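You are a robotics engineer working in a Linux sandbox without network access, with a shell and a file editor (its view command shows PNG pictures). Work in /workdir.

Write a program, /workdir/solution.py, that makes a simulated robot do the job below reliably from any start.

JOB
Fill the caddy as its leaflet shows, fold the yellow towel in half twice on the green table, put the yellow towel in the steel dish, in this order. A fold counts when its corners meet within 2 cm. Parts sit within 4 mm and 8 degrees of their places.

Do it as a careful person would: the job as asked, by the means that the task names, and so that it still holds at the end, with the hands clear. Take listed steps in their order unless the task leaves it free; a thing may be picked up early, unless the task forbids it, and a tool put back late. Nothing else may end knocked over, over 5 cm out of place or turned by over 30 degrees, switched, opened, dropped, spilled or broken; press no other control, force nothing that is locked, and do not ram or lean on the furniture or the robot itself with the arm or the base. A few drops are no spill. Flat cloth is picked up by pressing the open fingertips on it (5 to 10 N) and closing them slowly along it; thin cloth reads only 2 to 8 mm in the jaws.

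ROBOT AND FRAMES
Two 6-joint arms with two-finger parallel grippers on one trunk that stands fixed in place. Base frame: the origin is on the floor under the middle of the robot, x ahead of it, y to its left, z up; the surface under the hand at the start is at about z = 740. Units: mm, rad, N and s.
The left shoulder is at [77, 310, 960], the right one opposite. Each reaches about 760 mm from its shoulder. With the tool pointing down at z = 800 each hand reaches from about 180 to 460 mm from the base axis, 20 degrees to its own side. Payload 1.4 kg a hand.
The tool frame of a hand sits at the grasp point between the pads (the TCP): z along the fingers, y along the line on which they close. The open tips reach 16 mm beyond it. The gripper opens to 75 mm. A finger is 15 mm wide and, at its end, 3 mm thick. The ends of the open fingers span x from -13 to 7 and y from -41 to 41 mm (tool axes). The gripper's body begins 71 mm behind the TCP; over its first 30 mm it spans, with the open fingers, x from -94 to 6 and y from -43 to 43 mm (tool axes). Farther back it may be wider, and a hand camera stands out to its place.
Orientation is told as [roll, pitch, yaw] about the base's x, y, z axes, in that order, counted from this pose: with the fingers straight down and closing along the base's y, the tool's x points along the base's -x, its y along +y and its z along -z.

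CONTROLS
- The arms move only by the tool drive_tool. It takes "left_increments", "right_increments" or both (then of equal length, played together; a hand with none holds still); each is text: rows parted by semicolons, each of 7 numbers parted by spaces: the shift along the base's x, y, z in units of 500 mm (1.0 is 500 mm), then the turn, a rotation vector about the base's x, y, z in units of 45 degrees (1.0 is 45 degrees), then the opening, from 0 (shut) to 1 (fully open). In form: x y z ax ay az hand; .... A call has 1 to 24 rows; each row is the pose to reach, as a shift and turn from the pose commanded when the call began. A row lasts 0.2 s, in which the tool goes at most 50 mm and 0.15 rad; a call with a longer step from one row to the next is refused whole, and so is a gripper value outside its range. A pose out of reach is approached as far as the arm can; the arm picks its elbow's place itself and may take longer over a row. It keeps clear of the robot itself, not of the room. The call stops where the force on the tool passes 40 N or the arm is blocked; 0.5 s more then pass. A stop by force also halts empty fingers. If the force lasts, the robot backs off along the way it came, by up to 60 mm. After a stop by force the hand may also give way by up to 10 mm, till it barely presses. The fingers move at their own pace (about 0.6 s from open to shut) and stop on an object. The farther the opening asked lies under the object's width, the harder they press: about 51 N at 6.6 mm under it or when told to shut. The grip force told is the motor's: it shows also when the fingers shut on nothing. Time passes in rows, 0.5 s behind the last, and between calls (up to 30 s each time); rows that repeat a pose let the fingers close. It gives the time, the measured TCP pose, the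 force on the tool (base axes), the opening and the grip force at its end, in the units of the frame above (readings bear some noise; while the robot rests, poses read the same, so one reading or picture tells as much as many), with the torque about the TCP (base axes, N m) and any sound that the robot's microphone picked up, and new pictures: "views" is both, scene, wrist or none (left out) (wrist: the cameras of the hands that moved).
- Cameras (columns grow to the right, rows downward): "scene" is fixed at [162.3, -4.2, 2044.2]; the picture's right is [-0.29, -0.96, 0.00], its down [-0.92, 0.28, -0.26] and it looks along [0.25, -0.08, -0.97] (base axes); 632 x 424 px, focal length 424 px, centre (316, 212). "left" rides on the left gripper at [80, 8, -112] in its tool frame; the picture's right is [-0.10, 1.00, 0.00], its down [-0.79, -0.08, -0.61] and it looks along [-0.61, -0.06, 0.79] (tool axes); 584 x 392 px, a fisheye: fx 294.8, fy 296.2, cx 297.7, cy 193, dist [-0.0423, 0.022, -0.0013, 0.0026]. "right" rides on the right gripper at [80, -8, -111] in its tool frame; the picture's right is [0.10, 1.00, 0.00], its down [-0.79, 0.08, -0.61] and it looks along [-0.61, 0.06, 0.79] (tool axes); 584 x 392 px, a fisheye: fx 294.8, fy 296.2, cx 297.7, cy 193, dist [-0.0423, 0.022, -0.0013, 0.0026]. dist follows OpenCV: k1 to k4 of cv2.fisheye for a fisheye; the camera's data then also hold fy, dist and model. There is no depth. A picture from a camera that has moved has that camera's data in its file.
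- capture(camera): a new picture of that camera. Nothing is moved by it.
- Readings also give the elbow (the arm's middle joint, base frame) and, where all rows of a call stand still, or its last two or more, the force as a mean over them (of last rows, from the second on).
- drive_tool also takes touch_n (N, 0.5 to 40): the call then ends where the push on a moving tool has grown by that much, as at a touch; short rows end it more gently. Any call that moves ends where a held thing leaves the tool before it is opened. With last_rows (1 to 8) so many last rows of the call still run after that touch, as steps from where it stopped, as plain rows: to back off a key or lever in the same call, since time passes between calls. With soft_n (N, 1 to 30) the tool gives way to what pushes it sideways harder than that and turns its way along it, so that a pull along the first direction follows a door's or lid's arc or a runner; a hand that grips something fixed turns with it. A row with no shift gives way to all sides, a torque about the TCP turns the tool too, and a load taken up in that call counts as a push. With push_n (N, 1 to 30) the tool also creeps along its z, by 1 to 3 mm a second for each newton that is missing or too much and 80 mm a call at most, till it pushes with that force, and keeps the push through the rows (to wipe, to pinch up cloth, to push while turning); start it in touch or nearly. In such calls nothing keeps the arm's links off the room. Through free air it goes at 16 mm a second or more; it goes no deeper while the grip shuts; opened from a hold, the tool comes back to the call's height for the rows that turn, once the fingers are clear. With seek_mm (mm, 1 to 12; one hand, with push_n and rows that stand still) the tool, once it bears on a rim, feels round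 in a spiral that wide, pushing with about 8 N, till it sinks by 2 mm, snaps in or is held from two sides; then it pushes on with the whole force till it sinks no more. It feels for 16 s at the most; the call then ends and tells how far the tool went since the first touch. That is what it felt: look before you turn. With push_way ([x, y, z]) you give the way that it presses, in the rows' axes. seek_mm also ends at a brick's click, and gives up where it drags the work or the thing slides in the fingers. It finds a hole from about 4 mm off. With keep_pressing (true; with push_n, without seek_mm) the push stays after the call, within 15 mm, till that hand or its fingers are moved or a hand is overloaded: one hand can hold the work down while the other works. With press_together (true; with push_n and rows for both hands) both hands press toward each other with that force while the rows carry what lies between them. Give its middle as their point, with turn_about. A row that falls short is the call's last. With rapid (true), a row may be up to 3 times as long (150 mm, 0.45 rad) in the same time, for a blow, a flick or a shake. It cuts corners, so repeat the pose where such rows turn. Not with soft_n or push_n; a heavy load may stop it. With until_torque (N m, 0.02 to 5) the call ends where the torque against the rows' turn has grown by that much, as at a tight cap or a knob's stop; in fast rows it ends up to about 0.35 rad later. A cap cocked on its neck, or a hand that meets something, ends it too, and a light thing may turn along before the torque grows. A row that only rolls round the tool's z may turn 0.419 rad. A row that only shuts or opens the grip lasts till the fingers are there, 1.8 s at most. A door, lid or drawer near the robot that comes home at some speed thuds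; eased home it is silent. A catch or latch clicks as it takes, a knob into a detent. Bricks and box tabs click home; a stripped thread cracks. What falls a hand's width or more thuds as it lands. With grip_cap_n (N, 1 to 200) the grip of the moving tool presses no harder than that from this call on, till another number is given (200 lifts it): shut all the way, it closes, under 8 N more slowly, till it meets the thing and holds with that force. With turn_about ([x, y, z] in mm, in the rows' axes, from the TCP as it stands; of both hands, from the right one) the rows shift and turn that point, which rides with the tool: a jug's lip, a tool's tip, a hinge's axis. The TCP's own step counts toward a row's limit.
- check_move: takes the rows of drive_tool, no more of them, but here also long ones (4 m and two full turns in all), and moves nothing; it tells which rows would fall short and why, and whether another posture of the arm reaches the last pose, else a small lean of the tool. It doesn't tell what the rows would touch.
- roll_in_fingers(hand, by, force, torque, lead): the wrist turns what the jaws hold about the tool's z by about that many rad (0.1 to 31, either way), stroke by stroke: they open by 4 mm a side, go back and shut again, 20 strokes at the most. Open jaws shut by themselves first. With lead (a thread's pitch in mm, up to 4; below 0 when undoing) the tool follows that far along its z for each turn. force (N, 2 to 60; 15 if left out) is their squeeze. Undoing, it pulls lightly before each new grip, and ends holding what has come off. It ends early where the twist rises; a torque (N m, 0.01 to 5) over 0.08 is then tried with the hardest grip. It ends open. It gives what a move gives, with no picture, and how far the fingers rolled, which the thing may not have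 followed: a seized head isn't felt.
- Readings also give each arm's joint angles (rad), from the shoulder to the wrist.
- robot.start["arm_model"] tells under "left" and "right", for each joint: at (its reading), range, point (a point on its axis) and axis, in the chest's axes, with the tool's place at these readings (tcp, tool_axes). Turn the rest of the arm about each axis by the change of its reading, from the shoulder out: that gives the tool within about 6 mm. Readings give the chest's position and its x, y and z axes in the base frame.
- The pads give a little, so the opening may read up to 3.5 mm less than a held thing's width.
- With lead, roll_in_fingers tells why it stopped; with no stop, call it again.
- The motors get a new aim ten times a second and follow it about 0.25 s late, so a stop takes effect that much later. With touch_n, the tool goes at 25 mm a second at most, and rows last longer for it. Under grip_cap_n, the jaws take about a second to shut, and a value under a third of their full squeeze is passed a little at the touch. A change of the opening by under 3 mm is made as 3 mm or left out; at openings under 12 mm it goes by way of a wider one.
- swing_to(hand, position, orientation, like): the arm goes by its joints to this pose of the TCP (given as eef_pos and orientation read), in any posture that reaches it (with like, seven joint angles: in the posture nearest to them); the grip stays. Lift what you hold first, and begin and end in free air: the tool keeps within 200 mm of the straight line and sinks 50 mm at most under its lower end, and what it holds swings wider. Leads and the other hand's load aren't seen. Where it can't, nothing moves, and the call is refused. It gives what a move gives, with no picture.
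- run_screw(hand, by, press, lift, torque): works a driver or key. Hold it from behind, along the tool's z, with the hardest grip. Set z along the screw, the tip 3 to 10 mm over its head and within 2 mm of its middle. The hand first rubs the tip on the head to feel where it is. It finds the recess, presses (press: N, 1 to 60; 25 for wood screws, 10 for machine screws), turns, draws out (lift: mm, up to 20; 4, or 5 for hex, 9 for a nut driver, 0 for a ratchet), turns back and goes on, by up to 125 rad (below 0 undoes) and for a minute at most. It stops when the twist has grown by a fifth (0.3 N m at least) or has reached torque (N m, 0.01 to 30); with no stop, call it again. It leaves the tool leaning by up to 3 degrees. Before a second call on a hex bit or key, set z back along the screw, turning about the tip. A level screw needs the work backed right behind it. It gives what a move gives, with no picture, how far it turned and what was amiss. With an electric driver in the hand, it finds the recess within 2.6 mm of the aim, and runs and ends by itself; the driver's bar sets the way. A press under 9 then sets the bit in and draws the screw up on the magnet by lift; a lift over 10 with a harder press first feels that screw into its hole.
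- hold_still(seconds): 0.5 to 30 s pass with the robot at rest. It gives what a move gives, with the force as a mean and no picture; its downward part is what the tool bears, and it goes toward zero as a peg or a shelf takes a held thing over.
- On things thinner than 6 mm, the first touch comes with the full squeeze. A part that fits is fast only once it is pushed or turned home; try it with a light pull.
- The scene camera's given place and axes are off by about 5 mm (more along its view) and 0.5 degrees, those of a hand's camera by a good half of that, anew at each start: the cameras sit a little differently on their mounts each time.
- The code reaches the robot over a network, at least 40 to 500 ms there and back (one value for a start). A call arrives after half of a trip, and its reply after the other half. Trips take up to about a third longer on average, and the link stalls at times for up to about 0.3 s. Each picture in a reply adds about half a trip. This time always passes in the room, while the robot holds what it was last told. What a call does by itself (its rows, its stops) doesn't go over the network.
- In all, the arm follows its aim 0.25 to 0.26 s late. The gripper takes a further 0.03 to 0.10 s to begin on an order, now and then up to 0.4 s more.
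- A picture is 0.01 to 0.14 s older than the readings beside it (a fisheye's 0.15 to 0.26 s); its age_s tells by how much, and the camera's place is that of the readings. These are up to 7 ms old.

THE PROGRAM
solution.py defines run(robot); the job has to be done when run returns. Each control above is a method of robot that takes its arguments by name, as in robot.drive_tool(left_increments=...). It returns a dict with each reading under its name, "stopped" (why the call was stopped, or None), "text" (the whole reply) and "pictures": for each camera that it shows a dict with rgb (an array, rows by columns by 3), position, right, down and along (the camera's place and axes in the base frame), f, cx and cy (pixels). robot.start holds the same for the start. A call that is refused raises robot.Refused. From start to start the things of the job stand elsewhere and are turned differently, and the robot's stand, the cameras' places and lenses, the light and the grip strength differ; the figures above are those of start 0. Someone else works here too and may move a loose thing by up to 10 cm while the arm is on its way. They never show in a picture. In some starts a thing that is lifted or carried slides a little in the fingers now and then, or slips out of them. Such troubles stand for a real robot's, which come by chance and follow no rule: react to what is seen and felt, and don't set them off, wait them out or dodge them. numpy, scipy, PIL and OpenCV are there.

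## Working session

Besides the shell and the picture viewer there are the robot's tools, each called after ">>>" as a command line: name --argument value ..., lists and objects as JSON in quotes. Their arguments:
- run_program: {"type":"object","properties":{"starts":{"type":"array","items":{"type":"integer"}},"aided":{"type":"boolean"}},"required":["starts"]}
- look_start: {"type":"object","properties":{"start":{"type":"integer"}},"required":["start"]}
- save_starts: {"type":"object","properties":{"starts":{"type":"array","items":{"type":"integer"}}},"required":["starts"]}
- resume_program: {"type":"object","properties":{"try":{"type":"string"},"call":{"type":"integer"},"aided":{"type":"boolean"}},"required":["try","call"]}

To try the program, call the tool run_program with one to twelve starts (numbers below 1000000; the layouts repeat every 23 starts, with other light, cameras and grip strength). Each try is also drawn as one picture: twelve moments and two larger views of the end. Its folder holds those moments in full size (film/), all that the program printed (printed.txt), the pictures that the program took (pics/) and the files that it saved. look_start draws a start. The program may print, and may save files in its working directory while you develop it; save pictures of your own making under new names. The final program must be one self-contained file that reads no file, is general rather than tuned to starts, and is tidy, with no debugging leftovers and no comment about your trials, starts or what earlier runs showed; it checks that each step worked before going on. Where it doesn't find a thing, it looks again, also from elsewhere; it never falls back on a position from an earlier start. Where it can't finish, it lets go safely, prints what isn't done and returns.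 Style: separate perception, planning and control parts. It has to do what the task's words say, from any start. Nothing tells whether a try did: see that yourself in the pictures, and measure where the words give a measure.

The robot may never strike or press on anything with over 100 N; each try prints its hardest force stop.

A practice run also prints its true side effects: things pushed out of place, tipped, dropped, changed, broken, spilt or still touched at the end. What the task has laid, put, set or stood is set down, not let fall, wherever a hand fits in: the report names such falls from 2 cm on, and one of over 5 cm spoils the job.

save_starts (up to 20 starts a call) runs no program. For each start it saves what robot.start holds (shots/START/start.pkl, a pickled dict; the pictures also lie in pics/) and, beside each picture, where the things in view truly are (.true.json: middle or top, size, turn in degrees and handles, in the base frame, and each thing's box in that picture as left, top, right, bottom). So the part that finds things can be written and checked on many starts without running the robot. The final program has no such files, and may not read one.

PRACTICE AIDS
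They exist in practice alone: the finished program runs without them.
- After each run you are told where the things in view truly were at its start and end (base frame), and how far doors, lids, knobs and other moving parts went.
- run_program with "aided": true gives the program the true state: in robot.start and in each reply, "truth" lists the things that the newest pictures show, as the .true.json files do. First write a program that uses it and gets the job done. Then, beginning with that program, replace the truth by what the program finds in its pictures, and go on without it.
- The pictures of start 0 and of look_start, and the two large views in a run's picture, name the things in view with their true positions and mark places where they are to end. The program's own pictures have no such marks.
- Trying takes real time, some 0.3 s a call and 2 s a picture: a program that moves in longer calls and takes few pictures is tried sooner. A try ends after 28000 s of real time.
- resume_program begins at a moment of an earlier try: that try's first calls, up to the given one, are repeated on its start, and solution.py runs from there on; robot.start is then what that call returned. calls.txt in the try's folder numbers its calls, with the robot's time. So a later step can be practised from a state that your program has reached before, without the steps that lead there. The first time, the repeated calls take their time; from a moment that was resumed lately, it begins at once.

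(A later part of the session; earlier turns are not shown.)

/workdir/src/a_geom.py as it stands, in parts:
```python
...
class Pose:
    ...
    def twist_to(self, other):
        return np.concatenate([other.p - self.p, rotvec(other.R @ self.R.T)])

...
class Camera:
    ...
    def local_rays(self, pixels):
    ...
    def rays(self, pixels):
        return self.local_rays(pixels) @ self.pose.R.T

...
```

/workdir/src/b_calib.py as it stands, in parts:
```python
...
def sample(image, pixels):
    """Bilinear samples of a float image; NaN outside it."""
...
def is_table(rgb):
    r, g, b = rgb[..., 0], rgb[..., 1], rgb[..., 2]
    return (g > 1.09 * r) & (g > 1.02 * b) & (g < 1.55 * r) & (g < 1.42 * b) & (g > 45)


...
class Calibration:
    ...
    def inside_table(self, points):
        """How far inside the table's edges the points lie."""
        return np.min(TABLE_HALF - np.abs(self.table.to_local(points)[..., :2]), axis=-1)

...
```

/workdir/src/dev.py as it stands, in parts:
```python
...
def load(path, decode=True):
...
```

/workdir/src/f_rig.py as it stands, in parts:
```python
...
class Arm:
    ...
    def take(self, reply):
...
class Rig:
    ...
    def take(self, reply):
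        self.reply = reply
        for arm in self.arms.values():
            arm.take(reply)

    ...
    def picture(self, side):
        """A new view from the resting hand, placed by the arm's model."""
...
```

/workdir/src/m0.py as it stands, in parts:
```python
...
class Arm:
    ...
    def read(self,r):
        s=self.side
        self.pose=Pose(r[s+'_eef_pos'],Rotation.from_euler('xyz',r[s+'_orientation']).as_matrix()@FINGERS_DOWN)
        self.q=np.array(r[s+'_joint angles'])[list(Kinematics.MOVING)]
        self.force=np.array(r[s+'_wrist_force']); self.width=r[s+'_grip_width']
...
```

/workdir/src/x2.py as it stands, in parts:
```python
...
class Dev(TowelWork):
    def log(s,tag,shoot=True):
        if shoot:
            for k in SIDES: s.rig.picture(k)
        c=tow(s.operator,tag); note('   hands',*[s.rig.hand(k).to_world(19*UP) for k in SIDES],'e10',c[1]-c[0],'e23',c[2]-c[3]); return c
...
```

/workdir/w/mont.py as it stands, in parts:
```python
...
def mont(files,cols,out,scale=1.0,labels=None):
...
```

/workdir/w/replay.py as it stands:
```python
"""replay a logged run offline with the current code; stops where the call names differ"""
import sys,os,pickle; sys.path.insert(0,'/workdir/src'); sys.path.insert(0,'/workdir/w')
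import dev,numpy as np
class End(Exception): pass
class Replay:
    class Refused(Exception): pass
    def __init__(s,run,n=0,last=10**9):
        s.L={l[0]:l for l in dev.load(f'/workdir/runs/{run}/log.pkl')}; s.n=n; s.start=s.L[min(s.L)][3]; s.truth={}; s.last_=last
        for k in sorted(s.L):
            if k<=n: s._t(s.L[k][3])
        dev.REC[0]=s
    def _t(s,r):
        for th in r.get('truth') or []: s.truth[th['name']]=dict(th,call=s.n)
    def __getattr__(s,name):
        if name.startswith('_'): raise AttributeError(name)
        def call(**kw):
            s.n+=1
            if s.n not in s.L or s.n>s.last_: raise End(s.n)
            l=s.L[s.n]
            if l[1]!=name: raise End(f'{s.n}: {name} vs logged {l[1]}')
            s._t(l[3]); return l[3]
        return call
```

View /workdir/w/a.png

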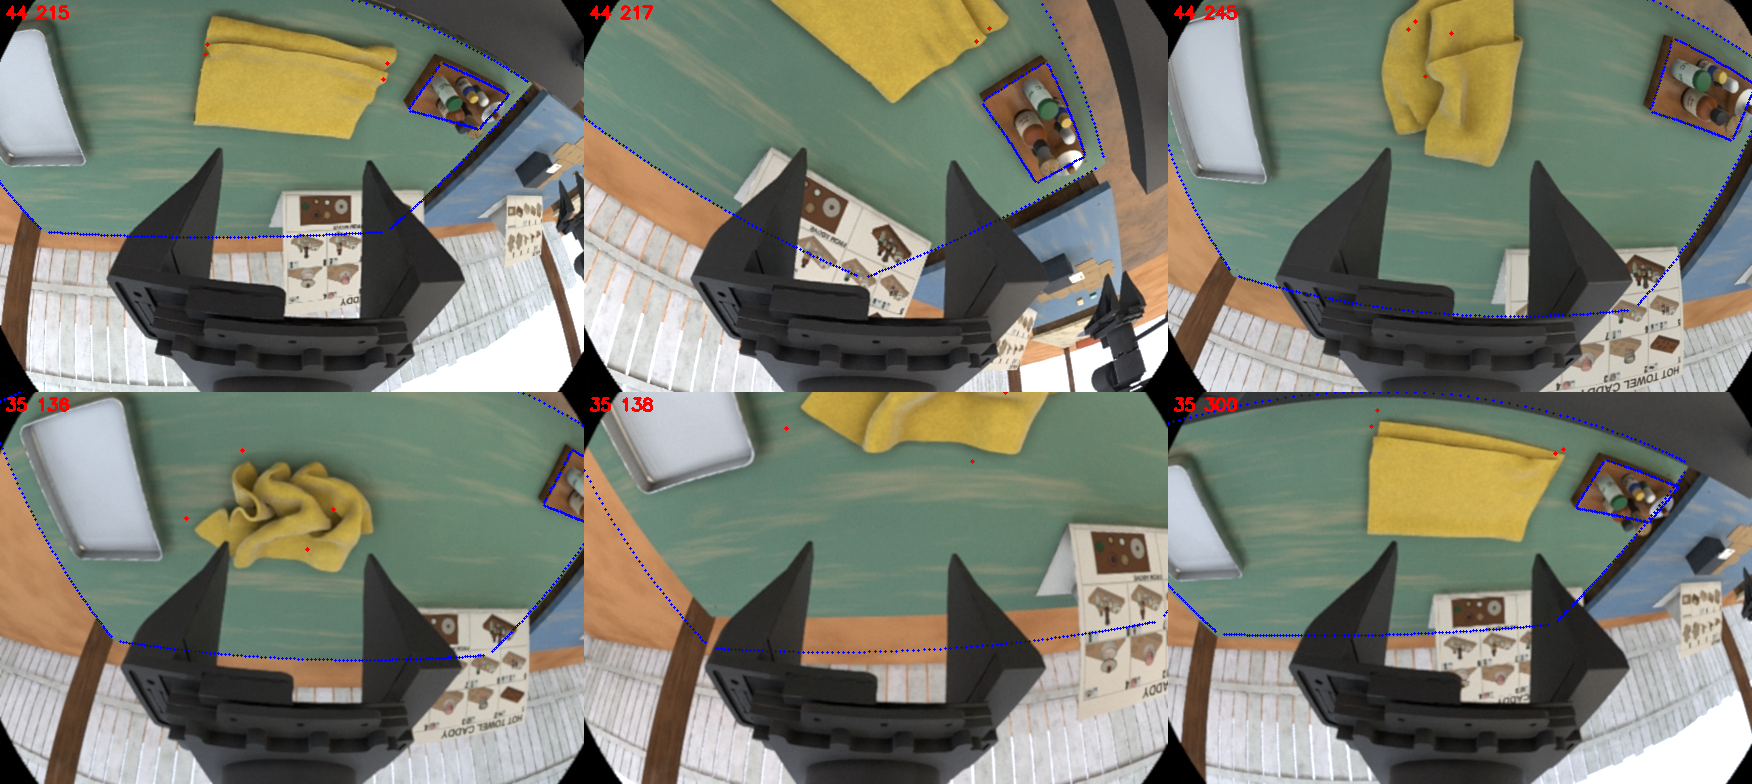

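```bash
cd /workdir; cat > w/v3.py <<'E'
import sys,glob; sys.path.insert(0,'/workdir/w'); from replay import *
os.makedirs('/tmp/rp',exist_ok=True); os.chdir('/tmp/rp'); open('dbg.txt','w')
from x2 import *; from mont import mont
np.set_printoptions(precision=2,suppress=True,linewidth=200)
for d in sorted(glob.glob('/workdir/runs/019*'))[int(sys.argv[1])::2]:
  run=d.split('/')[-1]
  if not os.path.exists(d+'/state_caddy.pkl'): continue
  op,n,truth=pickle.load(open(f'{d}/state_caddy.pkl','rb'))[:3]
  R=Replay(run,n); op.rig.robot=R; cal=op.calibration
  for k in sorted(R.L):
    l=R.L[k]
    if k<=n or l[1]!='capture': continue
    side=l[2]['camera']; j=max(i for i in R.L if i<k and R.L[i][1]!='capture'); op.rig.take(R.L[j][3]); R.n=k-1
    v=op.rig.picture(side)
    if v.camera.pose.p[2]<1000 or v.width<70: continue
    px=np.stack(np.meshgrid(np.arange(4,584,3),np.arange(4,392,3)),-1).reshape(-1,2).astype(float); rgb=sample(v.rgb,px); ok=np.isfinite(rgb[:,0]); px=px[ok]; tab=is_table(rgb[ok]); rays=v.camera.local_rays(px)
    def score(tw):
        P=v.camera.pose; Rm=P.R@rot(tw); r=rays@Rm.T; pts=P.p+r*((740-P.p[2])/np.minimum(r[:,2],-1e-3))[:,None]; ins=cal.inside_table(pts)>0
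        return np.sum(np.where(tab,1.,-.6)*ins)
    best=max(((score(np.radians((a,b,0))),a,b) for a in np.arange(-8,8.1,.5) for b in np.arange(-4,4.1,1)))
    jj=j if R.L[j][1]=='drive_tool' else j
    rows=R.L[j][2].get(side+'_increments','').split(';'); last=np.array(rows[-2].split(),float)-np.array(rows[-3].split(),float) if len(rows)>2 else np.zeros(7)
    print(run[-2:],k,'off',best[1:],int(best[0]-score((0,0,0))),'q',op.rig.arms[side].q,R.L[j][1][:5],len(rows),'last',(last[:3]*500).round(),(last[3:6]*45).round(),'age %.2f'%l[3]['pictures'][side]['age_s'],'mv',np.linalg.norm(op.rig.arms[side].read.twist_to(v.tool_read)[:3]).round(1),flush=True)
E
python w/v3.py 0 > w/o0.txt & python w/v3.py 1 > w/o1.txt; wait; cat w/o0.txt w/o1.txt | awk '{print}' | cut -c1-170
```

```text
34 152 off (np.float64(-0.5), np.float64(0.0)) 30 q [ 0.54 -0.17  1.63  1.22  1.58  1.18] drive 18 last [-16.  20.   8.] [ 2. -0.  1.] age 0.19 mv 0.4
34 170 off (np.float64(-2.0), np.float64(2.0)) 556 q [ 0.54 -0.16  1.62  1.21  1.57  1.19] swing 1 last [0. 0. 0.] [0. 0. 0.] age 0.18 mv 1.9
34 172 off (np.float64(0.0), np.float64(0.0)) 0 q [0.   0.69 0.86 1.31 1.54 1.57] drive 9 last [ 23. -32. -11.] [ 1.  2. -6.] age 0.18 mv 1.0
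34 175 off (np.float64(0.5), np.float64(1.0)) 7 q [ 0.28  0.94  0.67  1.25  1.55 -1.55] drive 1 last [0. 0. 0.] [0. 0. 0.] age 0.17 mv 1.7
36 139 off (np.float64(5.5), np.float64(0.0)) 136 q [ 0.3  -0.46  2.03  1.41  1.57 -0.02] drive 16 last [-13.   7.   4.] [ 0. -0.  4.] age 0.19 mv 0.6
36 141 off (np.float64(0.0), np.float64(0.0)) 0 q [ 0.17  0.24  1.41  1.33  1.58 -0.01] drive 6 last [38. -2. -0.] [-0.  0. -2.] age 0.19 mv 1.3
36 157 off (np.float64(-1.0), np.float64(0.0)) 36 q [-0.02 -0.1   1.64  1.47  1.54  1.32] drive 18 last [-12.   4.  15.] [ 1.  0. -7.] age 0.21 mv 1.7
36 159 off (np.float64(-0.5), np.float64(0.0)) 28 q [ 0.5   0.31  1.41  1.47  1.57 -0.51] drive 20 last [ 3.  6. -4.] [0. 0. 7.] age 0.21 mv 1.1
36 176 off (np.float64(-0.5), np.float64(0.0)) 20 q [ 0.1   0.11  1.67  1.42  1.58 -0.01] drive 12 last [ -4. -18.  17.] [-0.  0. -7.] age 0.19 mv 0.1
36 178 off (np.float64(-4.0), np.float64(4.0)) 59 q [ 0.88  0.21  1.84  1.28  1.56 -0.04] drive 11 last [-15.  11.  -6.] [-1.  1.  5.] age 0.21 mv 0.7
36 195 off (np.float64(-1.0), np.float64(0.0)) 27 q [-0.01 -0.23  1.75  1.49  1.53  1.29] drive 20 last [-10.   3.  13.] [ 1.  1. -7.] age 0.19 mv 1.1
36 198 off (np.float64(-8.0), np.float64(-3.0)) 208 q [ 0.8   0.08  1.69  1.42  1.56 -0.94] drive 1 last [0. 0. 0.] [0. 0. 0.] age 0.20 mv 1.6
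36 216 off (np.float64(-1.0), np.float64(0.0)) 22 q [-0.04 -0.13  1.67  1.47  1.54  1.33] swing 1 last [0. 0. 0.] [0. 0. 0.] age 0.21 mv 1.3
36 218 off (np.float64(-8.0), np.float64(-3.0)) 65 q [0.29 0.53 1.34 1.32 1.57 0.9 ] drive 7 last [  9.  20. -20.] [-1.  2.  7.] age 0.20 mv 0.7
36 245 off (np.float64(0.0), np.float64(0.0)) 0 q [ 0.2  -0.05  1.74  1.31  1.59 -0.01] drive 10 last [ -8. -21.  23.] [ 0. -1. -4.] age 0.20 mv 0.4
36 247 off (np.float64(-1.0), np.float64(0.0)) 19 q [ 0.31 -0.26  1.79  1.27  1.6   1.64] drive 13 last [3. 3. 4.] [ 3.  0. -7.] age 0.21 mv 1.5
36 263 off (np.float64(-0.5), np.float64(0.0)) 3 q [0.38 0.16 1.6  1.42 1.57 0.47] drive 11 last [-19. -12.  13.] [-0.  1. -1.] age 0.20 mv 0.3
36 265 off (np.float64(0.0), np.float64(0.0)) 0 q [ 0.38  0.16  1.33  1.31  1.54 -1.2 ] drive 15 last [9. 2. 5.] [-2. -1.  7.] age 0.19 mv 1.2
36 322 off (np.float64(0.0), np.float64(0.0)) 0 q [ 0.6  -0.39  1.95  1.23  1.58  0.5 ] drive 13 last [-11.   0.  18.] [ 2.  1. -7.] age 0.19 mv 0.4
36 324 off (np.float64(0.0), np.float64(0.0)) 0 q [ 0.54  0.6   0.89  1.5   1.57 -0.03] drive 6 last [36. 10. -3.] [-2.  1.  5.] age 0.20 mv 0.5
36 348 off (np.float64(-0.5), np.float64(0.0)) 4 q [ 0.43  0.36  1.34  1.49  1.56 -1.11] drive 14 last [ 1.  4. 16.] [-2. -3.  6.] age 0.20 mv 1.3
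36 350 off (np.float64(-0.5), np.float64(0.0)) 32 q [0.36 0.64 0.92 1.43 1.55 1.41] drive 22 last [10.  3. -0.] [ 1.  1. -7.] age 0.21 mv 1.1
36 375 off (np.float64(-0.5), np.float64(0.0)) 46 q [-0.64  0.04  1.7   1.26  1.61  1.1 ] swing 1 last [0. 0. 0.] [0. 0. 0.] age 0.22 mv 1.8
40 144 off (np.float64(-0.5), np.float64(0.0)) 0 q [ 0.01 -0.37  1.68  1.46  1.59  0.09] drive 12 last [-12.  15.  12.] [-0. -2.  4.] age 0.20 mv 0.8
40 146 off (np.float64(0.0), np.float64(0.0)) 0 q [0.   0.68 0.77 1.5  1.58 0.07] drive 7 last [ 33.  -1. -13.] [0. 2. 0.] age 0.20 mv 1.2
40 163 off (np.float64(0.0), np.float64(0.0)) 0 q [ 0.01 -0.37  1.69  1.45  1.58  0.09] drive 14 last [-42.   4.  23.] [-1.  1.  3.] age 0.22 mv 0.7
40 165 off (np.float64(0.0), np.float64(0.0)) 0 q [-0.14  0.19  1.19  1.39  1.59  0.08] drive 5 last [ 37. -18.   1.] [-0. -0. -2.] age 0.21 mv 0.7
40 167 off (np.float64(-0.5), np.float64(0.0)) 19 q [-0.23  0.23  1.37  0.96  1.63  1.73] drive 15 last [ 8. -6. -1.] [ 3. -1. -6.] age 0.21 mv 2.4
40 185 off (np.float64(0.0), np.float64(0.0)) 0 q [-0.15 -0.11  1.51  1.37  1.59  0.09] drive 12 last [-25. -20.  26.] [-1. -2. -2.] age 0.22 mv 0.8
40 187 off (np.float64(-0.5), np.float64(0.0)) 34 q [ 0.35 -0.34  1.66  1.45  1.58  0.07] drive 8 last [-14.  11.  -1.] [ 0. -0.  4.] age 0.23 mv 0.5
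40 189 off (np.float64(-1.5), np.float64(-1.0)) 36 q [ 0.19 -0.02  1.63  1.16  1.55 -1.61] drive 13 last [14. -2. -3.] [-3. -1.  7.] age 0.22 mv 1.7
40 244 off (np.float64(0.0), np.float64(0.0)) 0 q [0.59 0.04 1.44 1.5  1.57 0.58] drive 12 last [-9.  4. 24.] [ 1.  0. -7.] age 0.22 mv 0.5
40 267 off (np.float64(0.0), np.float64(0.0)) 0 q [0.49 0.41 1.29 1.46 1.56 0.55] drive 11 last [-7. 12. 14.] [-4. -3. -1.] age 0.21 mv 1.8
40 290 off (np.float64(-0.5), np.float64(0.0)) 23 q [-0.8   0.5   1.1   1.38  1.58  0.58] drive 12 last [-3.  7. 17.] [ 0. -1. -7.] age 0.22 mv 2.7
44 127 off (np.float64(-0.5), np.float64(0.0)) 12 q [ 0.33 -0.38  1.7   1.4   1.56  0.01] drive 16 last [-14.  12.   6.] [ 0. -1.  4.] age 0.21 mv 0.2
44 129 off (np.float64(0.0), np.float64(0.0)) 0 q [ 0.37  0.65  0.84  1.42  1.55 -0.  ] drive 7 last [ 29.  15. -14.] [-1.  2.  1.] age 0.22 mv 0.3
44 148 off (np.float64(-0.5), np.float64(0.0)) 10 q [0.36 0.24 1.25 1.42 1.56 1.12] swing 1 last [0. 0. 0.] [0. 0. 0.] age 0.21 mv 0.9
44 150 off (np.float64(0.0), np.float64(0.0)) 0 q [-0.17  0.72  0.82  1.37  1.56  1.56] drive 9 last [ 13. -35.  -8.] [ 1. -0. -7.] age 0.23 mv 1.8
44 168 off (np.float64(-0.5), np.float64(0.0)) 3 q [ 0.17 -0.22  1.59  1.33  1.56  0.01] swing 1 last [0. 0. 0.] [0. 0. 0.] age 0.22 mv 0.2
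44 170 off (np.float64(-0.5), np.float64(0.0)) 21 q [0.51 0.1  1.39 1.22 1.58 1.16] drive 9 last [ 5. 23. -1.] [ 3.  1. -5.] age 0.20 mv 1.3
44 215 off (np.float64(-0.5), np.float64(0.0)) 69 q [ 0.68 -0.45  2.01  1.15  1.55  0.52] swing 1 last [0. 0. 0.] [0. 0. 0.] age 0.21 mv 0.6
44 217 off (np.float64(0.0), np.float64(0.0)) 0 q [ 0.71  0.62  0.89  1.41  1.55 -0.01] drive 6 last [32. 23. -4.] [-2.  1.  6.] age 0.20 mv 0.9
44 245 off (np.float64(0.0), np.float64(0.0)) 0 q [0.49 0.4  1.32 1.4  1.54 0.47] drive 6 last [-14.   3.  35.] [-0. -0.  0.] age 0.23 mv 0.2
44 247 off (np.float64(0.0), np.float64(0.0)) 0 q [ 0.77  0.22  1.63  1.42  1.54 -0.01] drive 7 last [-16.  -3.  -2.] [-0.  1.  7.] age 0.22 mv 1.0
44 270 off (np.float64(0.0), np.float64(0.0)) 0 q [-0.61  0.13  1.43  1.35  1.56 -1.62] drive 9 last [-11.   7.  29.] [-2.  0.  7.] age 0.21 mv 0.9
35 136 off (np.float64(0.0), np.float64(0.0)) 0 q [-0.01  0.01  1.74  1.32  1.59  0.01] drive 12 last [-2. 18.  4.] [-0. -1.  4.] age 0.23 mv 0.4
35 138 off (np.float64(-7.0), np.float64(-1.0)) 771 q [-0.15  0.91  0.69  1.49  1.59  0.01] drive 6 last [ 31. -17. -11.] [-0. -0. -2.] age 0.25 mv 1.2
35 156 off (np.float64(-0.5), np.float64(0.0)) 36 q [-0.07 -0.42  1.78  1.49  1.57 -0.55] swing 1 last [0. 0. 0.] [0. 0. 0.] age 0.24 mv 0.8
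35 158 off (np.float64(0.0), np.float64(0.0)) 0 q [ 0.37  0.25  1.46  1.36  1.58 -0.  ] drive 7 last [ 13.  32. -11.] [-0.  2. -1.] age 0.24 mv 0.6
35 178 off (np.float64(-0.5), np.float64(0.0)) 1 q [ 0.36 -0.24  1.74  1.37  1.61  1.17] swing 1 last [0. 0. 0.] [0. 0. 0.] age 0.23 mv 0.9
35 180 off (np.float64(-8.0), np.float64(-2.0)) 247 q [0.51 0.71 1.08 1.45 1.58 1.38] drive 7 last [ 12.  19. -22.] [-2.  3. -1.] age 0.23 mv 0.9
35 197 off (np.float64(-0.5), np.float64(0.0)) 20 q [ 0.37 -0.31  1.68  1.49  1.58  0.01] drive 13 last [-18. -20.  23.] [-2. -1.  7.] age 0.23 mv 0.2
35 199 off (np.float64(-0.5), np.float64(0.0)) 7 q [ 0.69  0.2   1.2   1.47  1.58 -0.  ] drive 5 last [13. 41.  1.] [ 0. -0.  5.] age 0.23 mv 0.9
35 201 off (np.float64(0.0), np.float64(0.0)) 0 q [0.81 0.62 0.79 1.45 1.57 1.59] drive 13 last [ 5. 13. -3.] [ 2.  2. -7.] age 0.23 mv 0.5
35 203 off (np.float64(-0.5), np.float64(0.0)) 13 q [ 1.1   0.63  0.99  1.42  1.6  -1.47] drive 24 last [-2.  6. -3.] [-2. -1.  8.] age 0.23 mv 1.8
35 221 off (np.float64(0.0), np.float64(0.0)) 0 q [ 0.64 -0.01  1.46  1.4   1.55 -0.57] swing 1 last [0. 0. 0.] [0. 0. 0.] age 0.25 mv 0.8
35 223 off (np.float64(-0.5), np.float64(0.0)) 14 q [ 0.28  0.3   1.1   1.45  1.57 -0.53] drive 6 last [ 20. -21.   0.] [-0. -0. -4.] age 0.23 mv 0.9
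35 225 off (np.float64(-0.5), np.float64(0.0)) 12 q [0.51 0.19 1.23 1.44 1.59 0.53] drive 8 last [-9. 14. -0.] [ 2.  1. -7.] age 0.23 mv 0.4
35 227 off (np.float64(0.0), np.float64(0.0)) 0 q [ 0.61  0.22  1.45  0.97  1.64 -1.51] drive 18 last [ 6.  6. -2.] [-3. -1.  6.] age 0.24 mv 1.3
35 243 off (np.float64(0.0), np.float64(0.0)) 0 q [0.39 0.04 1.39 1.42 1.58 0.  ] drive 15 last [ -7. -16.  20.] [-2. -1.  7.] age 0.25 mv 0.5
35 245 off (np.float64(-1.5), np.float64(0.0)) 225 q [ 0.6   0.67  0.74  1.44  1.58 -0.01] drive 6 last [ 13.  31. -11.] [ 0. -0.  3.] age 0.24 mv 1.6
35 300 off (np.float64(0.5), np.float64(0.0)) 45 q [ 0.59 -0.47  2.06  1.28  1.58  0.5 ] drive 15 last [-4.  5.  6.] [ 2.  1. -7.] age 0.22 mv 0.1
35 302 off (np.float64(-0.5), np.float64(0.0)) 6 q [ 0.53  0.54  1.03  1.47  1.58 -0.  ] drive 6 last [39. 12. -2.] [-2.  1.  5.] age 0.23 mv 0.5
35 326 off (np.float64(0.0), np.float64(0.0)) 0 q [0.41 0.3  1.49 1.47 1.57 0.46] drive 10 last [-4.  8. 12.] [-5. -3. -2.] age 0.24 mv 0.4
35 328 off (np.float64(-0.5), np.float64(0.0)) 15 q [ 0.27  0.74  1.05  1.46  1.58 -0.94] drive 11 last [16. -6. -6.] [1. 0. 7.] age 0.25 mv 0.7
35 352 off (np.float64(0.0), np.float64(0.0)) 0 q [-0.76  0.49  1.14  1.43  1.6   0.52] swing 1 last [0. 0. 0.] [0. 0. 0.] age 0.25 mv 1.4
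39 149 off (np.float64(0.0), np.float64(0.0)) 0 q [0.45 0.07 1.39 1.44 1.58 0.62] drive 17 last [-13.  22.   7.] [ 1. -0.  2.] age 0.23 mv 0.6
39 151 off (np.float64(0.0), np.float64(0.0)) 0 q [ 0.18  0.44  1.01  1.45  1.6  -1.36] drive 15 last [13. -7. -1.] [-2. -0.  7.] age 0.24 mv 1.3
39 168 off (np.float64(0.0), np.float64(0.0)) 0 q [ 0.36 -0.23  1.57  1.35  1.58  0.1 ] drive 13 last [-40.  -2.  26.] [ 2.  1. -3.] age 0.22 mv 0.8
39 170 off (np.float64(0.0), np.float64(0.0)) 0 q [0.24 0.24 1.1  1.34 1.58 0.1 ] drive 4 last [44. -2. -1.] [-0.  0. -2.] age 0.23 mv 0.9
39 187 off (np.float64(0.0), np.float64(0.0)) 0 q [ 0.24 -0.11  1.48  1.32  1.58  0.1 ] drive 9 last [-18.  -3.  36.] [-2. -3.  6.] age 0.21 mv 0.7
39 189 off (np.float64(-0.5), np.float64(0.0)) 28 q [0.11 0.12 1.45 1.12 1.59 1.73] drive 15 last [11. -3. -2.] [ 3.  0. -6.] age 0.22 mv 1.7
39 192 off (np.float64(-0.5), np.float64(0.0)) 11 q [ 0.06  0.75  0.98  1.35  1.58 -1.33] drive 1 last [0. 0. 0.] [0. 0. 0.] age 0.24 mv 1.5
39 195 off (np.float64(-0.5), np.float64(0.0)) 28 q [-0.28  0.81  0.87  1.41  1.59  1.52] drive 1 last [0. 0. 0.] [0. 0. 0.] age 0.23 mv 1.6
39 212 off (np.float64(0.0), np.float64(0.0)) 0 q [ 0.2  -0.28  1.62  1.36  1.58  0.1 ] drive 21 last [-12.  -8.  15.] [ 3.  0. -7.] age 0.24 mv 0.6
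39 214 off (np.float64(0.0), np.float64(0.0)) 0 q [ 0.18  0.06  1.5   1.34  1.57 -1.53] drive 14 last [10.  1. -3.] [-2. -0.  7.] age 0.23 mv 1.8
41 122 off (np.float64(-0.5), np.float64(1.0)) 128 q [ 0.73 -0.62  1.77  1.49  1.73  0.76] drive 22 last [-13.   3.   4.] [ 2. -1.  2.] age 0.18 mv 0.5
41 124 off (np.float64(-0.5), np.float64(0.0)) 24 q [ 0.35  0.09  1.33  1.4   1.54 -0.56] drive 10 last [27. -8. -3.] [-2. -0.  6.] age 0.16 mv 0.3
41 126 off (np.float64(-2.5), np.float64(-4.0)) 59 q [ 0.51  0.79  0.73  1.28  1.55 -1.61] drive 11 last [13. 17. -9.] [-2. -1.  7.] age 0.18 mv 1.6
43 129 off (np.float64(-0.5), np.float64(0.0)) 2 q [ 0.43 -0.41  1.7   1.47  1.6   0.01] drive 17 last [-14.   9.   5.] [ 1. -1.  4.] age 0.24 mv 0.4
43 131 off (np.float64(0.0), np.float64(0.0)) 0 q [0.43 0.62 0.87 1.45 1.59 0.  ] drive 7 last [ 33.  14. -13.] [-1.  2.  0.] age 0.24 mv 0.6
43 149 off (np.float64(-0.5), np.float64(0.0)) 17 q [0.43 0.19 1.3  1.47 1.6  1.1 ] swing 1 last [0. 0. 0.] [0. 0. 0.] age 0.23 mv 0.9
43 151 off (np.float64(0.0), np.float64(0.0)) 0 q [-0.05  0.69  0.88  1.38  1.61 -1.57] drive 18 last [ 11. -15.  -4.] [-1.  0.  7.] age 0.23 mv 1.3
43 168 off (np.float64(0.0), np.float64(0.0)) 0 q [ 0.24 -0.25  1.6   1.4   1.61  0.02] drive 9 last [-22.   4.  36.] [-1. -3.  6.] age 0.21 mv 0.7
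43 170 off (np.float64(0.0), np.float64(0.0)) 0 q [ 0.01  0.26  1.22  1.46  1.6  -1.11] drive 9 last [ 16. -13.  -7.] [-2.  1.  7.] age 0.23 mv 1.4
43 186 off (np.float64(0.0), np.float64(0.0)) 0 q [ 0.16 -0.16  1.85  1.27  1.61  0.03] drive 12 last [-14. -21.  19.] [ 0. -1. -4.] age 0.21 mv 1.1
43 188 off (np.float64(-0.5), np.float64(0.0)) 7 q [ 0.35  0.11  1.4   1.44  1.59 -1.13] drive 12 last [9. 7. 4.] [-1. -0.  7.] age 0.21 mv 1.7
43 205 off (np.float64(0.0), np.float64(0.0)) 0 q [ 0.42 -0.04  1.55  1.45  1.6   1.12] drive 9 last [-24. -25.  33.] [-0. -2.  3.] age 0.23 mv 0.8
43 207 off (np.float64(0.0), np.float64(0.0)) 0 q [ 0.81  0.3   1.16  1.48  1.59 -1.14] drive 22 last [ 3. 10.  0.] [-1. -1.  7.] age 0.23 mv 1.7
43 209 off (np.float64(0.0), np.float64(0.0)) 0 q [ 1.2   0.68  0.88  1.38  1.61 -1.46] drive 7 last [-19.  30. -11.] [-0. -1.  7.] age 0.23 mv 2.2
43 212 off (np.float64(0.0), np.float64(0.0)) 0 q [0.87 0.82 0.86 1.27 1.55 1.39] drive 1 last [0. 0. 0.] [0. 0. 0.] age 0.23 mv 0.9
43 228 off (np.float64(-0.5), np.float64(0.0)) 4 q [ 0.9  -0.2   1.58  1.37  1.61  0.55] drive 10 last [-33.  -6.  32.] [ 3.  0. -3.] age 0.24 mv 0.5
43 230 off (np.float64(-8.0), np.float64(4.0)) 126 q [0.71 0.62 0.75 1.38 1.59 1.59] drive 11 last [24.  9. -2.] [ 2.  2. -7.] age 0.23 mv 1.4
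43 246 off (np.float64(0.0), np.float64(0.0)) 0 q [ 0.59 -0.29  1.67  1.38  1.57 -0.57] drive 10 last [-22. -26.  32.] [-1. -3.  6.] age 0.22 mv 1.3
43 248 off (np.float64(-0.5), np.float64(0.0)) 21 q [0.74 0.32 1.1  1.33 1.6  1.13] drive 13 last [ 8. 18. -1.] [ 2.  2. -7.] age 0.23 mv 0.8
43 263 off (np.float64(0.0), np.float64(0.0)) 0 q [ 0.6  -0.17  1.57  1.35  1.57 -0.56] drive 10 last [-33.   1.  32.] [ 2. -2.  4.] age 0.21 mv 1.3
43 265 off (np.float64(-0.5), np.float64(0.0)) 7 q [ 0.6  -0.02  1.5   1.27  1.61  1.14] drive 15 last [ 5.  6. -1.] [ 2.  1. -6.] age 0.23 mv 1.1
43 267 off (np.float64(-0.5), np.float64(0.0)) 6 q [0.05 0.84 0.74 1.36 1.61 0.01] drive 9 last [ 18. -37. -16.] [-2.  1.  4.] age 0.22 mv 0.2
43 286 off (np.float64(-0.5), np.float64(0.0)) 25 q [ 0.52 -0.2   1.66  1.29  1.62  1.17] swing 1 last [0. 0. 0.] [0. 0. 0.] age 0.21 mv 0.9
43 288 off (np.float64(-0.5), np.float64(0.0)) 39 q [0.69 0.37 1.13 1.24 1.59 1.59] drive 6 last [15. 33. -2.] [ 2.  1. -2.] age 0.24 mv 1.5
43 305 off (np.float64(-0.5), np.float64(0.0)) 20 q [ 0.72 -0.71  2.05  1.22  1.69  0.64] swing 1 last [0. 0. 0.] [0. 0. 0.] age 0.21 mv 0.5
43 307 off (np.float64(0.0), np.float64(0.0)) 0 q [ 0.56 -0.12  1.52  1.36  1.63  0.56] drive 4 last [38. 10. 12.] [-1.  4. -1.] age 0.21 mv 0.8
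43 309 off (np.float64(0.0), np.float64(0.0)) 0 q [ 0.58  0.17  1.42  1.15  1.57 -1.66] drive 19 last [ 8.  6. -2.] [-2. -2.  7.] age 0.23 mv 2.1
43 326 off (np.float64(-0.5), np.float64(0.0)) 43 q [ 0.55 -0.29  1.73  1.31  1.62  1.17] swing 1 last [0. 0. 0.] [0. 0. 0.] age 0.22 mv 1.4
43 328 off (np.float64(-8.0), np.float64(1.0)) 56 q [0.63 0.51 0.83 1.41 1.61 1.14] drive 6 last [25. 27.  1.] [0. 0. 2.] age 0.22 mv 1.1
43 345 off (np.float64(0.0), np.float64(1.0)) 26 q [ 0.73 -0.75  2.06  1.25  1.7   0.65] drive 15 last [-23. -31.  20.] [ 0.  0. -3.] age 0.24 mv 0.7
43 347 off (np.float64(-0.5), np.float64(0.0)) 8 q [0.84 0.12 1.27 1.36 1.61 0.54] drive 6 last [20. 34.  8.] [-1.  2.  3.] age 0.23 mv 0.9
43 349 off (np.float64(0.0), np.float64(0.0)) 0 q [ 0.9   0.64  0.79  1.31  1.59 -0.51] drive 10 last [11. 12. -7.] [-2. -2.  7.] age 0.21 mv 1.2
45 156 off (np.float64(0.0), np.float64(0.0)) 0 q [ 0.21 -0.25  1.61  1.38  1.59  0.06] drive 14 last [-11.  17.  10.] [ 0. -2.  4.] age 0.17 mv 0.5
45 158 off (np.float64(0.0), np.float64(0.0)) 0 q [0.2  0.63 0.81 1.29 1.58 0.04] drive 7 last [ 34.   5. -10.] [ 0. -0.  0.] age 0.18 mv 0.8
45 177 off (np.float64(0.0), np.float64(0.0)) 0 q [ 0.22 -0.24  1.6   1.38  1.59  0.05] swing 1 last [0. 0. 0.] [0. 0. 0.] age 0.18 mv 0.9
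45 179 off (np.float64(0.0), np.float64(0.0)) 0 q [0.36 0.64 0.84 1.44 1.58 0.04] drive 6 last [ 27.  22. -16.] [-1.  2.  2.] age 0.16 mv 0.4
45 196 off (np.float64(0.0), np.float64(0.0)) 0 q [ 0.35 -0.13  1.52  1.35  1.58  0.05] drive 20 last [-10.  -8.  15.] [ 2.  1. -7.] age 0.18 mv 0.7
45 198 off (np.float64(-1.5), np.float64(1.0)) 1 q [0.89 0.4  1.3  1.42 1.56 0.03] drive 8 last [-15.  23. -17.] [-2.  2.  4.] age 0.16 mv 1.0
45 216 off (np.float64(0.0), np.float64(0.0)) 0 q [0.73 0.02 1.44 1.46 1.56 0.03] swing 1 last [0. 0. 0.] [0. 0. 0.] age 0.16 mv 0.9
45 218 off (np.float64(0.0), np.float64(0.0)) 0 q [0.47 0.65 0.84 1.44 1.57 0.04] drive 6 last [ 35.  -6. -20.] [-0. -0. -3.] age 0.18 mv 0.5
45 236 off (np.float64(-0.5), np.float64(0.0)) 12 q [ 0.77 -0.72  2.06  1.2   1.69  0.71] drive 1 last [0. 0. 0.] [0. 0. 0.] age 0.19 mv 0.9
45 238 off (np.float64(-0.5), np.float64(0.0)) 41 q [ 0.93 -0.34  1.68  1.4   1.6   0.62] drive 4 last [-4. 20. 12.] [-2.  3.  6.] age 0.16 mv 0.8
45 240 off (np.float64(0.0), np.float64(0.0)) 0 q [ 1.15  0.59  1.31  1.36  1.55 -0.43] drive 12 last [  1.   9. -15.] [-1.  1.  7.] age 0.17 mv 1.5
45 256 off (np.float64(0.0), np.float64(0.0)) 0 q [ 0.81 -0.07  1.54  1.46  1.56  0.03] drive 11 last [-20. -35.  25.] [-1. -1.  6.] age 0.17 mv 1.4
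45 258 off (np.float64(0.0), np.float64(1.0)) 48 q [ 0.92  0.28  1.29  1.16  1.54 -1.63] drive 15 last [ 6. 14. -0.] [-1. -3.  7.] age 0.18 mv 1.7
45 260 off (np.float64(0.0), np.float64(1.0)) 42 q [ 1.24  0.9   0.68  1.33  1.58 -0.95] drive 6 last [-28.  22. -23.] [-1.  2. -4.] age 0.17 mv 1.6
45 262 off (np.float64(-0.5), np.float64(0.0)) 16 q [1.02 0.79 0.93 1.21 1.54 1.54] drive 22 last [ 6.  2. -0.] [ 1.  2. -7.] age 0.16 mv 0.7
45 279 off (np.float64(0.0), np.float64(0.0)) 0 q [0.91 0.13 1.32 1.47 1.56 0.02] drive 13 last [-15. -16.  13.] [-1.  1. -1.] age 0.17 mv 0.9
45 281 off (np.float64(0.0), np.float64(1.0)) 19 q [ 0.81  0.36  1.08  1.27  1.54 -1.13] drive 10 last [16.  7.  1.] [-1. -3.  6.] age 0.17 mv 1.6
45 283 off (np.float64(0.0), np.float64(1.0)) 41 q [ 1.25  0.62  0.98  1.31  1.58 -1.44] drive 7 last [-28.  19. -13.] [-2. -0.  7.] age 0.17 mv 2.0
45 286 off (np.float64(-0.5), np.float64(0.0)) 61 q [1.07 0.72 0.79 1.41 1.55 1.58] drive 1 last [0. 0. 0.] [0. 0. 0.] age 0.18 mv 0.5
45 304 off (np.float64(-0.5), np.float64(0.0)) 0 q [ 0.9  -0.04  1.44  1.33  1.58  0.58] swing 1 last [0. 0. 0.] [0. 0. 0.] age 0.15 mv 0.7
45 306 off (np.float64(0.0), np.float64(0.0)) 0 q [0.69 0.35 0.96 1.41 1.57 0.03] drive 5 last [33. -5.  0.] [-2. -2.  4.] age 0.17 mv 0.9
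45 308 off (np.float64(-0.5), np.float64(0.0)) 55 q [0.92 0.64 0.71 1.37 1.56 1.64] drive 12 last [-2. 15. -2.] [ 2.  3. -7.] age 0.17 mv 1.0
45 310 off (np.float64(0.0), np.float64(1.0)) 50 q [ 1.2   0.68  0.87  1.36  1.59 -1.44] drive 24 last [-2.  7. -3.] [-3. -2.  8.] age 0.16 mv 2.2
45 327 off (np.float64(0.0), np.float64(0.0)) 0 q [ 0.68 -0.06  1.49  1.31  1.54 -0.52] drive 10 last [-20.   2.  32.] [ 1. -3.  6.] age 0.18 mv 0.1
45 329 off (np.float64(-0.5), np.float64(0.0)) 29 q [0.66 0.01 1.48 1.24 1.59 1.19] drive 15 last [ 4.  5. -0.] [ 2.  2. -6.] age 0.18 mv 0.8
45 331 off (np.float64(0.5), np.float64(0.0)) 3 q [ 0.62  0.69  0.66  1.36  1.61 -1.47] drive 22 last [10.  5. -1.] [-2. -1.  7.] age 0.16 mv 1.4
45 374 off (np.float64(0.0), np.float64(0.0)) 0 q [0.65 0.11 1.36 1.46 1.57 0.56] drive 13 last [-9.  5. 22.] [ 1.  1. -7.] age 0.16 mv 0.4
45 397 off (np.float64(0.0), np.float64(0.0)) 0 q [0.48 0.56 1.09 1.49 1.56 0.51] drive 9 last [-7. 14. 23.] [-5. -3. -2.] age 0.19 mv 0.7
45 420 off (np.float64(0.0), np.float64(0.0)) 0 q [-0.61  0.08  1.5   1.34  1.58 -1.58] drive 9 last [-13.   7.  29.] [-2.  0.  7.] age 0.17 mv 0.8
```

```bash
cd /workdir
for s in 35 36 40 44 45; do grep -H " left corners\| hang corners\| apex corners\| near corners" runs/019_start$s/dbg.txt | cut -d: -f2 | cut -c1-120; done
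python - <<'E'
import sys,re; sys.path.insert(0,'/workdir/src'); sys.path.insert(0,'/workdir/w')
import dev,cv2,numpy as np; from mont import mont
ims=[];lab=[]
for s in (35,36,40,45):
    n=[int(l.split()[0]) for l in open(f'/workdir/runs/019_start{s}/dbg.txt') if ' left corners' in l][-1]
    for k,name,kw,r in dev.load(f'/workdir/runs/019_start{s}/log.pkl',False):
        if n-1<=k<=n:
            for c,p in r['pictures'].items(): ims.append(cv2.imdecode(p['rgb'],1)[:300,60:530,::-1].copy()); lab.append(f'{s} {k}{c[0]}')
mont(ims,4,'/workdir/w/a.png',scale=1,labels=lab)
E
```

```text
268 hang corners [[262, 36, 756], [264, 12, 1091], [276, -243, 1101], [276, -218, 743]] open 0.12 top 1125.0  
271 apex corners [[289, 51, 743], [507, 11, 855], [521, -245, 872], [288, -223, 743]] open 0.67 top 882.0  
275 near corners [[289, 51, 743], [349, 17, 789], [365, -246, 796], [288, -223, 743]] open 0.53 top 807.0  
279 hang corners [[276, 40, 753], [265, 12, 1091], [274, -245, 1102], [255, -234, 743]] open 0.1 top 1121.0  
282 apex corners [[267, 43, 743], [507, 10, 858], [519, -247, 870], [247, -232, 743]] open 0.71 top 882.0  
286 near corners [[267, 43, 743], [348, 18, 788], [363, -247, 795], [247, -233, 743]] open 0.57 top 805.0  
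297 left corners [[263, 46, 743], [270, 31, 750], [262, -236, 747], [240, -229, 743]] open 0.52 top 764.0  
289 hang corners [[284, -189, 1079], [306, -217, 761], [281, 33, 759], [288, 39, 1080]] open 0.09 top 1123.0  
292 apex corners [[523, -194, 847], [333, -212, 743], [329, 46, 743], [531, 41, 845]] open 0.54 top 883.0  
296 near corners [[369, -196, 774], [333, -212, 743], [328, 46, 743], [373, 47, 778]] open 0.47 top 810.0  
300 hang corners [[295, -187, 1074], [295, -211, 757], [288, 53, 762], [284, 41, 1083]] open 0.08 top 1125.0  
303 apex corners [[528, -198, 840], [288, -223, 743], [296, 53, 745], [529, 43, 846]] open 0.64 top 883.0  
307 near corners [[372, -198, 768], [288, -223, 743], [296, 53, 745], [374, 48, 781]] open 0.53 top 812.0  
318 left corners [[334, -207, 748], [283, -224, 743], [277, 50, 745], [289, 42, 750]] open 0.52 top 773.0  
211 hang corners [[345, 26, 758], [288, 10, 1093], [296, -245, 1102], [292, -232, 743]] open 0.09 top 1125.0  
214 apex corners [[306, 38, 743], [528, 12, 856], [537, -247, 868], [299, -233, 743]] open 0.68 top 883.0  
218 near corners [[306, 38, 743], [376, 15, 787], [380, -249, 796], [299, -233, 743]] open 0.52 top 807.0  
222 hang corners [[294, 53, 757], [284, 12, 1096], [296, -246, 1099], [269, -221, 743]] open 0.1 top 1125.0  
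225 apex corners [[302, 51, 743], [529, 13, 857], [539, -246, 868], [274, -224, 743]] open 0.67 top 881.0  
229 near corners [[302, 51, 743], [374, 16, 788], [381, -249, 797], [274, -224, 743]] open 0.55 top 806.0  
240 left corners [[302, 53, 743], [311, 41, 753], [290, -223, 749], [269, -224, 743]] open 0.52 top 763.0  
255 hang corners [[304, 43, 743], [323, -54, 748], [314, -105, 748], [274, -213, 743]] open 0.36 top 895.0  
193 hang corners [[305, 65, 748], [295, 53, 1094], [300, -207, 1100], [331, -201, 743]] open 0.11 top 1123.0  
196 apex corners [[303, 68, 743], [535, 56, 856], [547, -206, 866], [336, -204, 743]] open 0.65 top 879.0  
200 near corners [[303, 68, 743], [378, 59, 787], [388, -208, 794], [336, -204, 743]] open 0.51 top 803.0  
211 left corners [[272, 67, 743], [296, 67, 754], [300, -204, 753], [291, -203, 743]] open 0.48 top 763.0  
228 hang corners [[268, -197, 749], [308, -213, 767], [307, -259, 997], [297, -305, 956]] open 0.12 top 1014.0  
231 apex corners [[285, -185, 743], [295, -194, 747], [305, -78, 832], [300, -99, 764]] open 0.31 top 847.0  
353 hang corners [[263, 55, 751], [275, 49, 1093], [295, -203, 1101], [270, -215, 762]] open 0.1 top 1125.0  
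356 apex corners [[298, 62, 743], [521, 51, 859], [545, -202, 869], [313, -211, 743]] open 0.64 top 885.0  
360 near corners [[298, 62, 743], [368, 52, 786], [388, -203, 796], [313, -211, 743]] open 0.51 top 810.0  
371 left corners [[296, 66, 743], [302, 56, 752], [309, -212, 749], [293, -207, 743]] open 0.52 top 764.0  
385 hang corners [[307, -62, 748], [323, -40, 760], [306, -98, 765], [308, -87, 745]] open 0.11 top 896.0  
```

View /workdir/w/a.png

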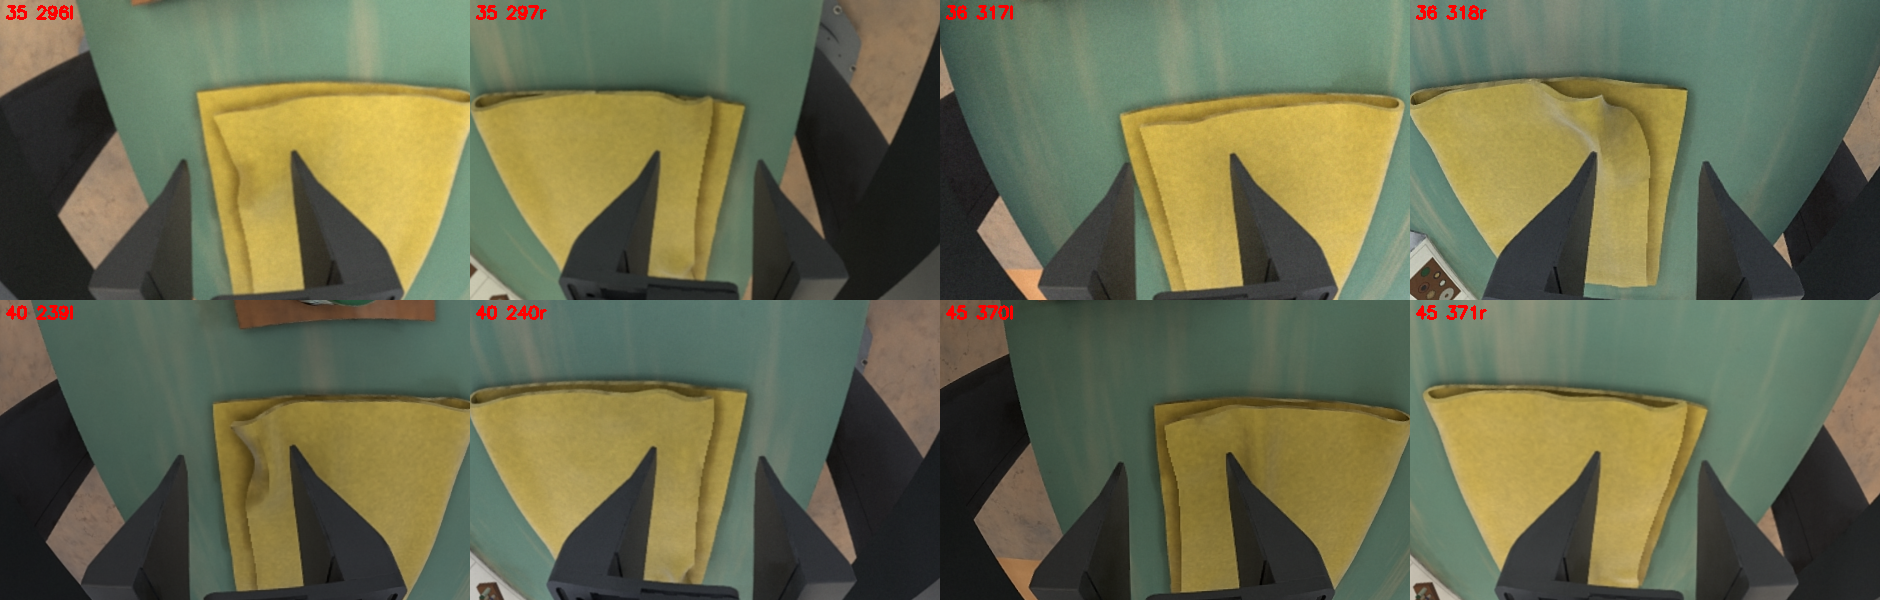

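```bash
cd /workdir; cp solution.py w/sol_019.py; cat > solution.py <<'E'
import time
def run(robot):
    a=time.time(); robot.hold_still(seconds=10); print('wall',round(a%10000),round(time.time()%10000))
E
```

```text
(no output)
```

>>> resume_program --try "019_start35" --call 1

```text
start 35: the program ran to its end; ended at 15 s after 1 calls; force stops 0; side effects: none; picture: runs/020_start35/film.png
truly, at the start (base frame, mm): wooden caddy middle [295.0, 86.0, 752.0], turned -86.0 degrees; lather bowl middle [332.0, 258.0, 761.0], turned -32.0 degrees; lather brush middle [448.0, 267.0, 785.0], turned 114.0 degrees; wax stick middle [386.0, -142.0, 768.0], turned -139.0 degrees; aftershave flask middle [465.0, -139.0, 785.0], turned -73.0 degrees; talc shaker middle [403.0, 114.0, 777.0], turned -60.0 degrees; beard oil middle [553.0, 252.0, 772.0], turned -27.0 degrees; soap cake middle [475.0, -6.0, 753.0], turned 91.0 degrees; bowl lid middle [482.0, 78.0, 753.0], turned 173.0 degrees; yellow towel middle [452.0, -309.0, 758.0], its own corners [[456.0, -243.0, 743.0], [369.0, -373.0, 747.0], [488.0, -469.0, 743.0], [540.0, -273.0, 743.0]], 33% lying open; green table top [560.0, -250.0, 740.0], turned -90.0 degrees; steel dish top [395.0, -635.0, 744.0], turned -90.0 degrees; label feeder middle [441.0, 730.0, 777.0], turned -90.0 degrees
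truly, at the end (base frame, mm): wooden caddy middle [295.0, 86.0, 752.0], turned -86.0 degrees; lather bowl middle [332.0, 258.0, 761.0], turned -32.0 degrees; lather brush middle [448.0, 267.0, 785.0], turned 114.0 degrees; wax stick middle [386.0, -142.0, 768.0], turned -139.0 degrees; aftershave flask middle [465.0, -139.0, 785.0], turned -73.0 degrees; talc shaker middle [403.0, 114.0, 777.0], turned -60.0 degrees; beard oil middle [553.0, 252.0, 772.0], turned -27.0 degrees; soap cake middle [475.0, -6.0, 753.0], turned 91.0 degrees; bowl lid middle [482.0, 78.0, 753.0], turned 173.0 degrees; yellow towel middle [452.0, -309.0, 758.0], its own corners [[456.0, -243.0, 743.0], [369.0, -373.0, 747.0], [488.0, -469.0, 743.0], [540.0, -273.0, 743.0]], 33% lying open; green table top [560.0, -250.0, 740.0], turned -90.0 degrees; steel dish top [395.0, -635.0, 744.0], turned -90.0 degrees; steel dish middle [395.0, -635.0, 755.0], turned -90.0 degrees
wall 9566 9577
```

>>> resume_program --try "019_start36" --call 1

```text
start 36: the program ran to its end; ended at 15 s after 1 calls; force stops 0; side effects: none; picture: runs/021_start36/film.png
truly, at the start (base frame, mm): wooden caddy middle [295.0, 181.0, 752.0], turned -94.0 degrees; lather bowl middle [329.0, 352.0, 761.0], turned -151.0 degrees; lather brush middle [489.0, 254.0, 785.0], turned 48.0 degrees; wax stick middle [431.0, 132.0, 768.0], turned 171.0 degrees; aftershave flask middle [526.0, 118.0, 785.0], turned 8.0 degrees; talc shaker middle [429.0, 282.0, 777.0], turned -20.0 degrees; beard oil middle [303.0, -117.0, 772.0], turned 2.0 degrees; soap cake middle [393.0, -43.0, 753.0], turned -17.0 degrees; bowl lid middle [444.0, 361.0, 753.0], turned -124.0 degrees; yellow towel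 middle [359.0, -212.0, 760.0], its own corners [[375.0, -128.0, 743.0], [247.0, -209.0, 765.0], [309.0, -368.0, 743.0], [474.0, -216.0, 743.0]], 35% lying open; green table top [510.0, -150.0, 740.0], turned -90.0 degrees; steel dish top [345.0, -535.0, 744.0], turned -90.0 degrees; caddy leaflet middle [718.0, 181.0, 873.0], turned -98.0 degrees
truly, at the end (base frame, mm): wooden caddy middle [295.0, 181.0, 752.0], turned -94.0 degrees; lather bowl middle [329.0, 352.0, 761.0], turned -151.0 degrees; lather brush middle [489.0, 254.0, 785.0], turned 48.0 degrees; wax stick middle [431.0, 132.0, 768.0], turned 171.0 degrees; aftershave flask middle [526.0, 118.0, 785.0], turned 8.0 degrees; talc shaker middle [429.0, 282.0, 777.0], turned -20.0 degrees; beard oil middle [303.0, -117.0, 772.0], turned 2.0 degrees; soap cake middle [393.0, -43.0, 753.0], turned -17.0 degrees; bowl lid middle [444.0, 361.0, 753.0], turned -124.0 degrees; yellow towel middle [359.0, -212.0, 760.0], its own corners [[375.0, -128.0, 743.0], [247.0, -209.0, 765.0], [309.0, -368.0, 743.0], [474.0, -216.0, 743.0]], 35% lying open; green table top [510.0, -150.0, 740.0], turned -90.0 degrees; steel dish top [345.0, -535.0, 744.0], turned -90.0 degrees; steel dish middle [345.0, -535.0, 755.0], turned -90.0 degrees
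wall 9624 9632
```

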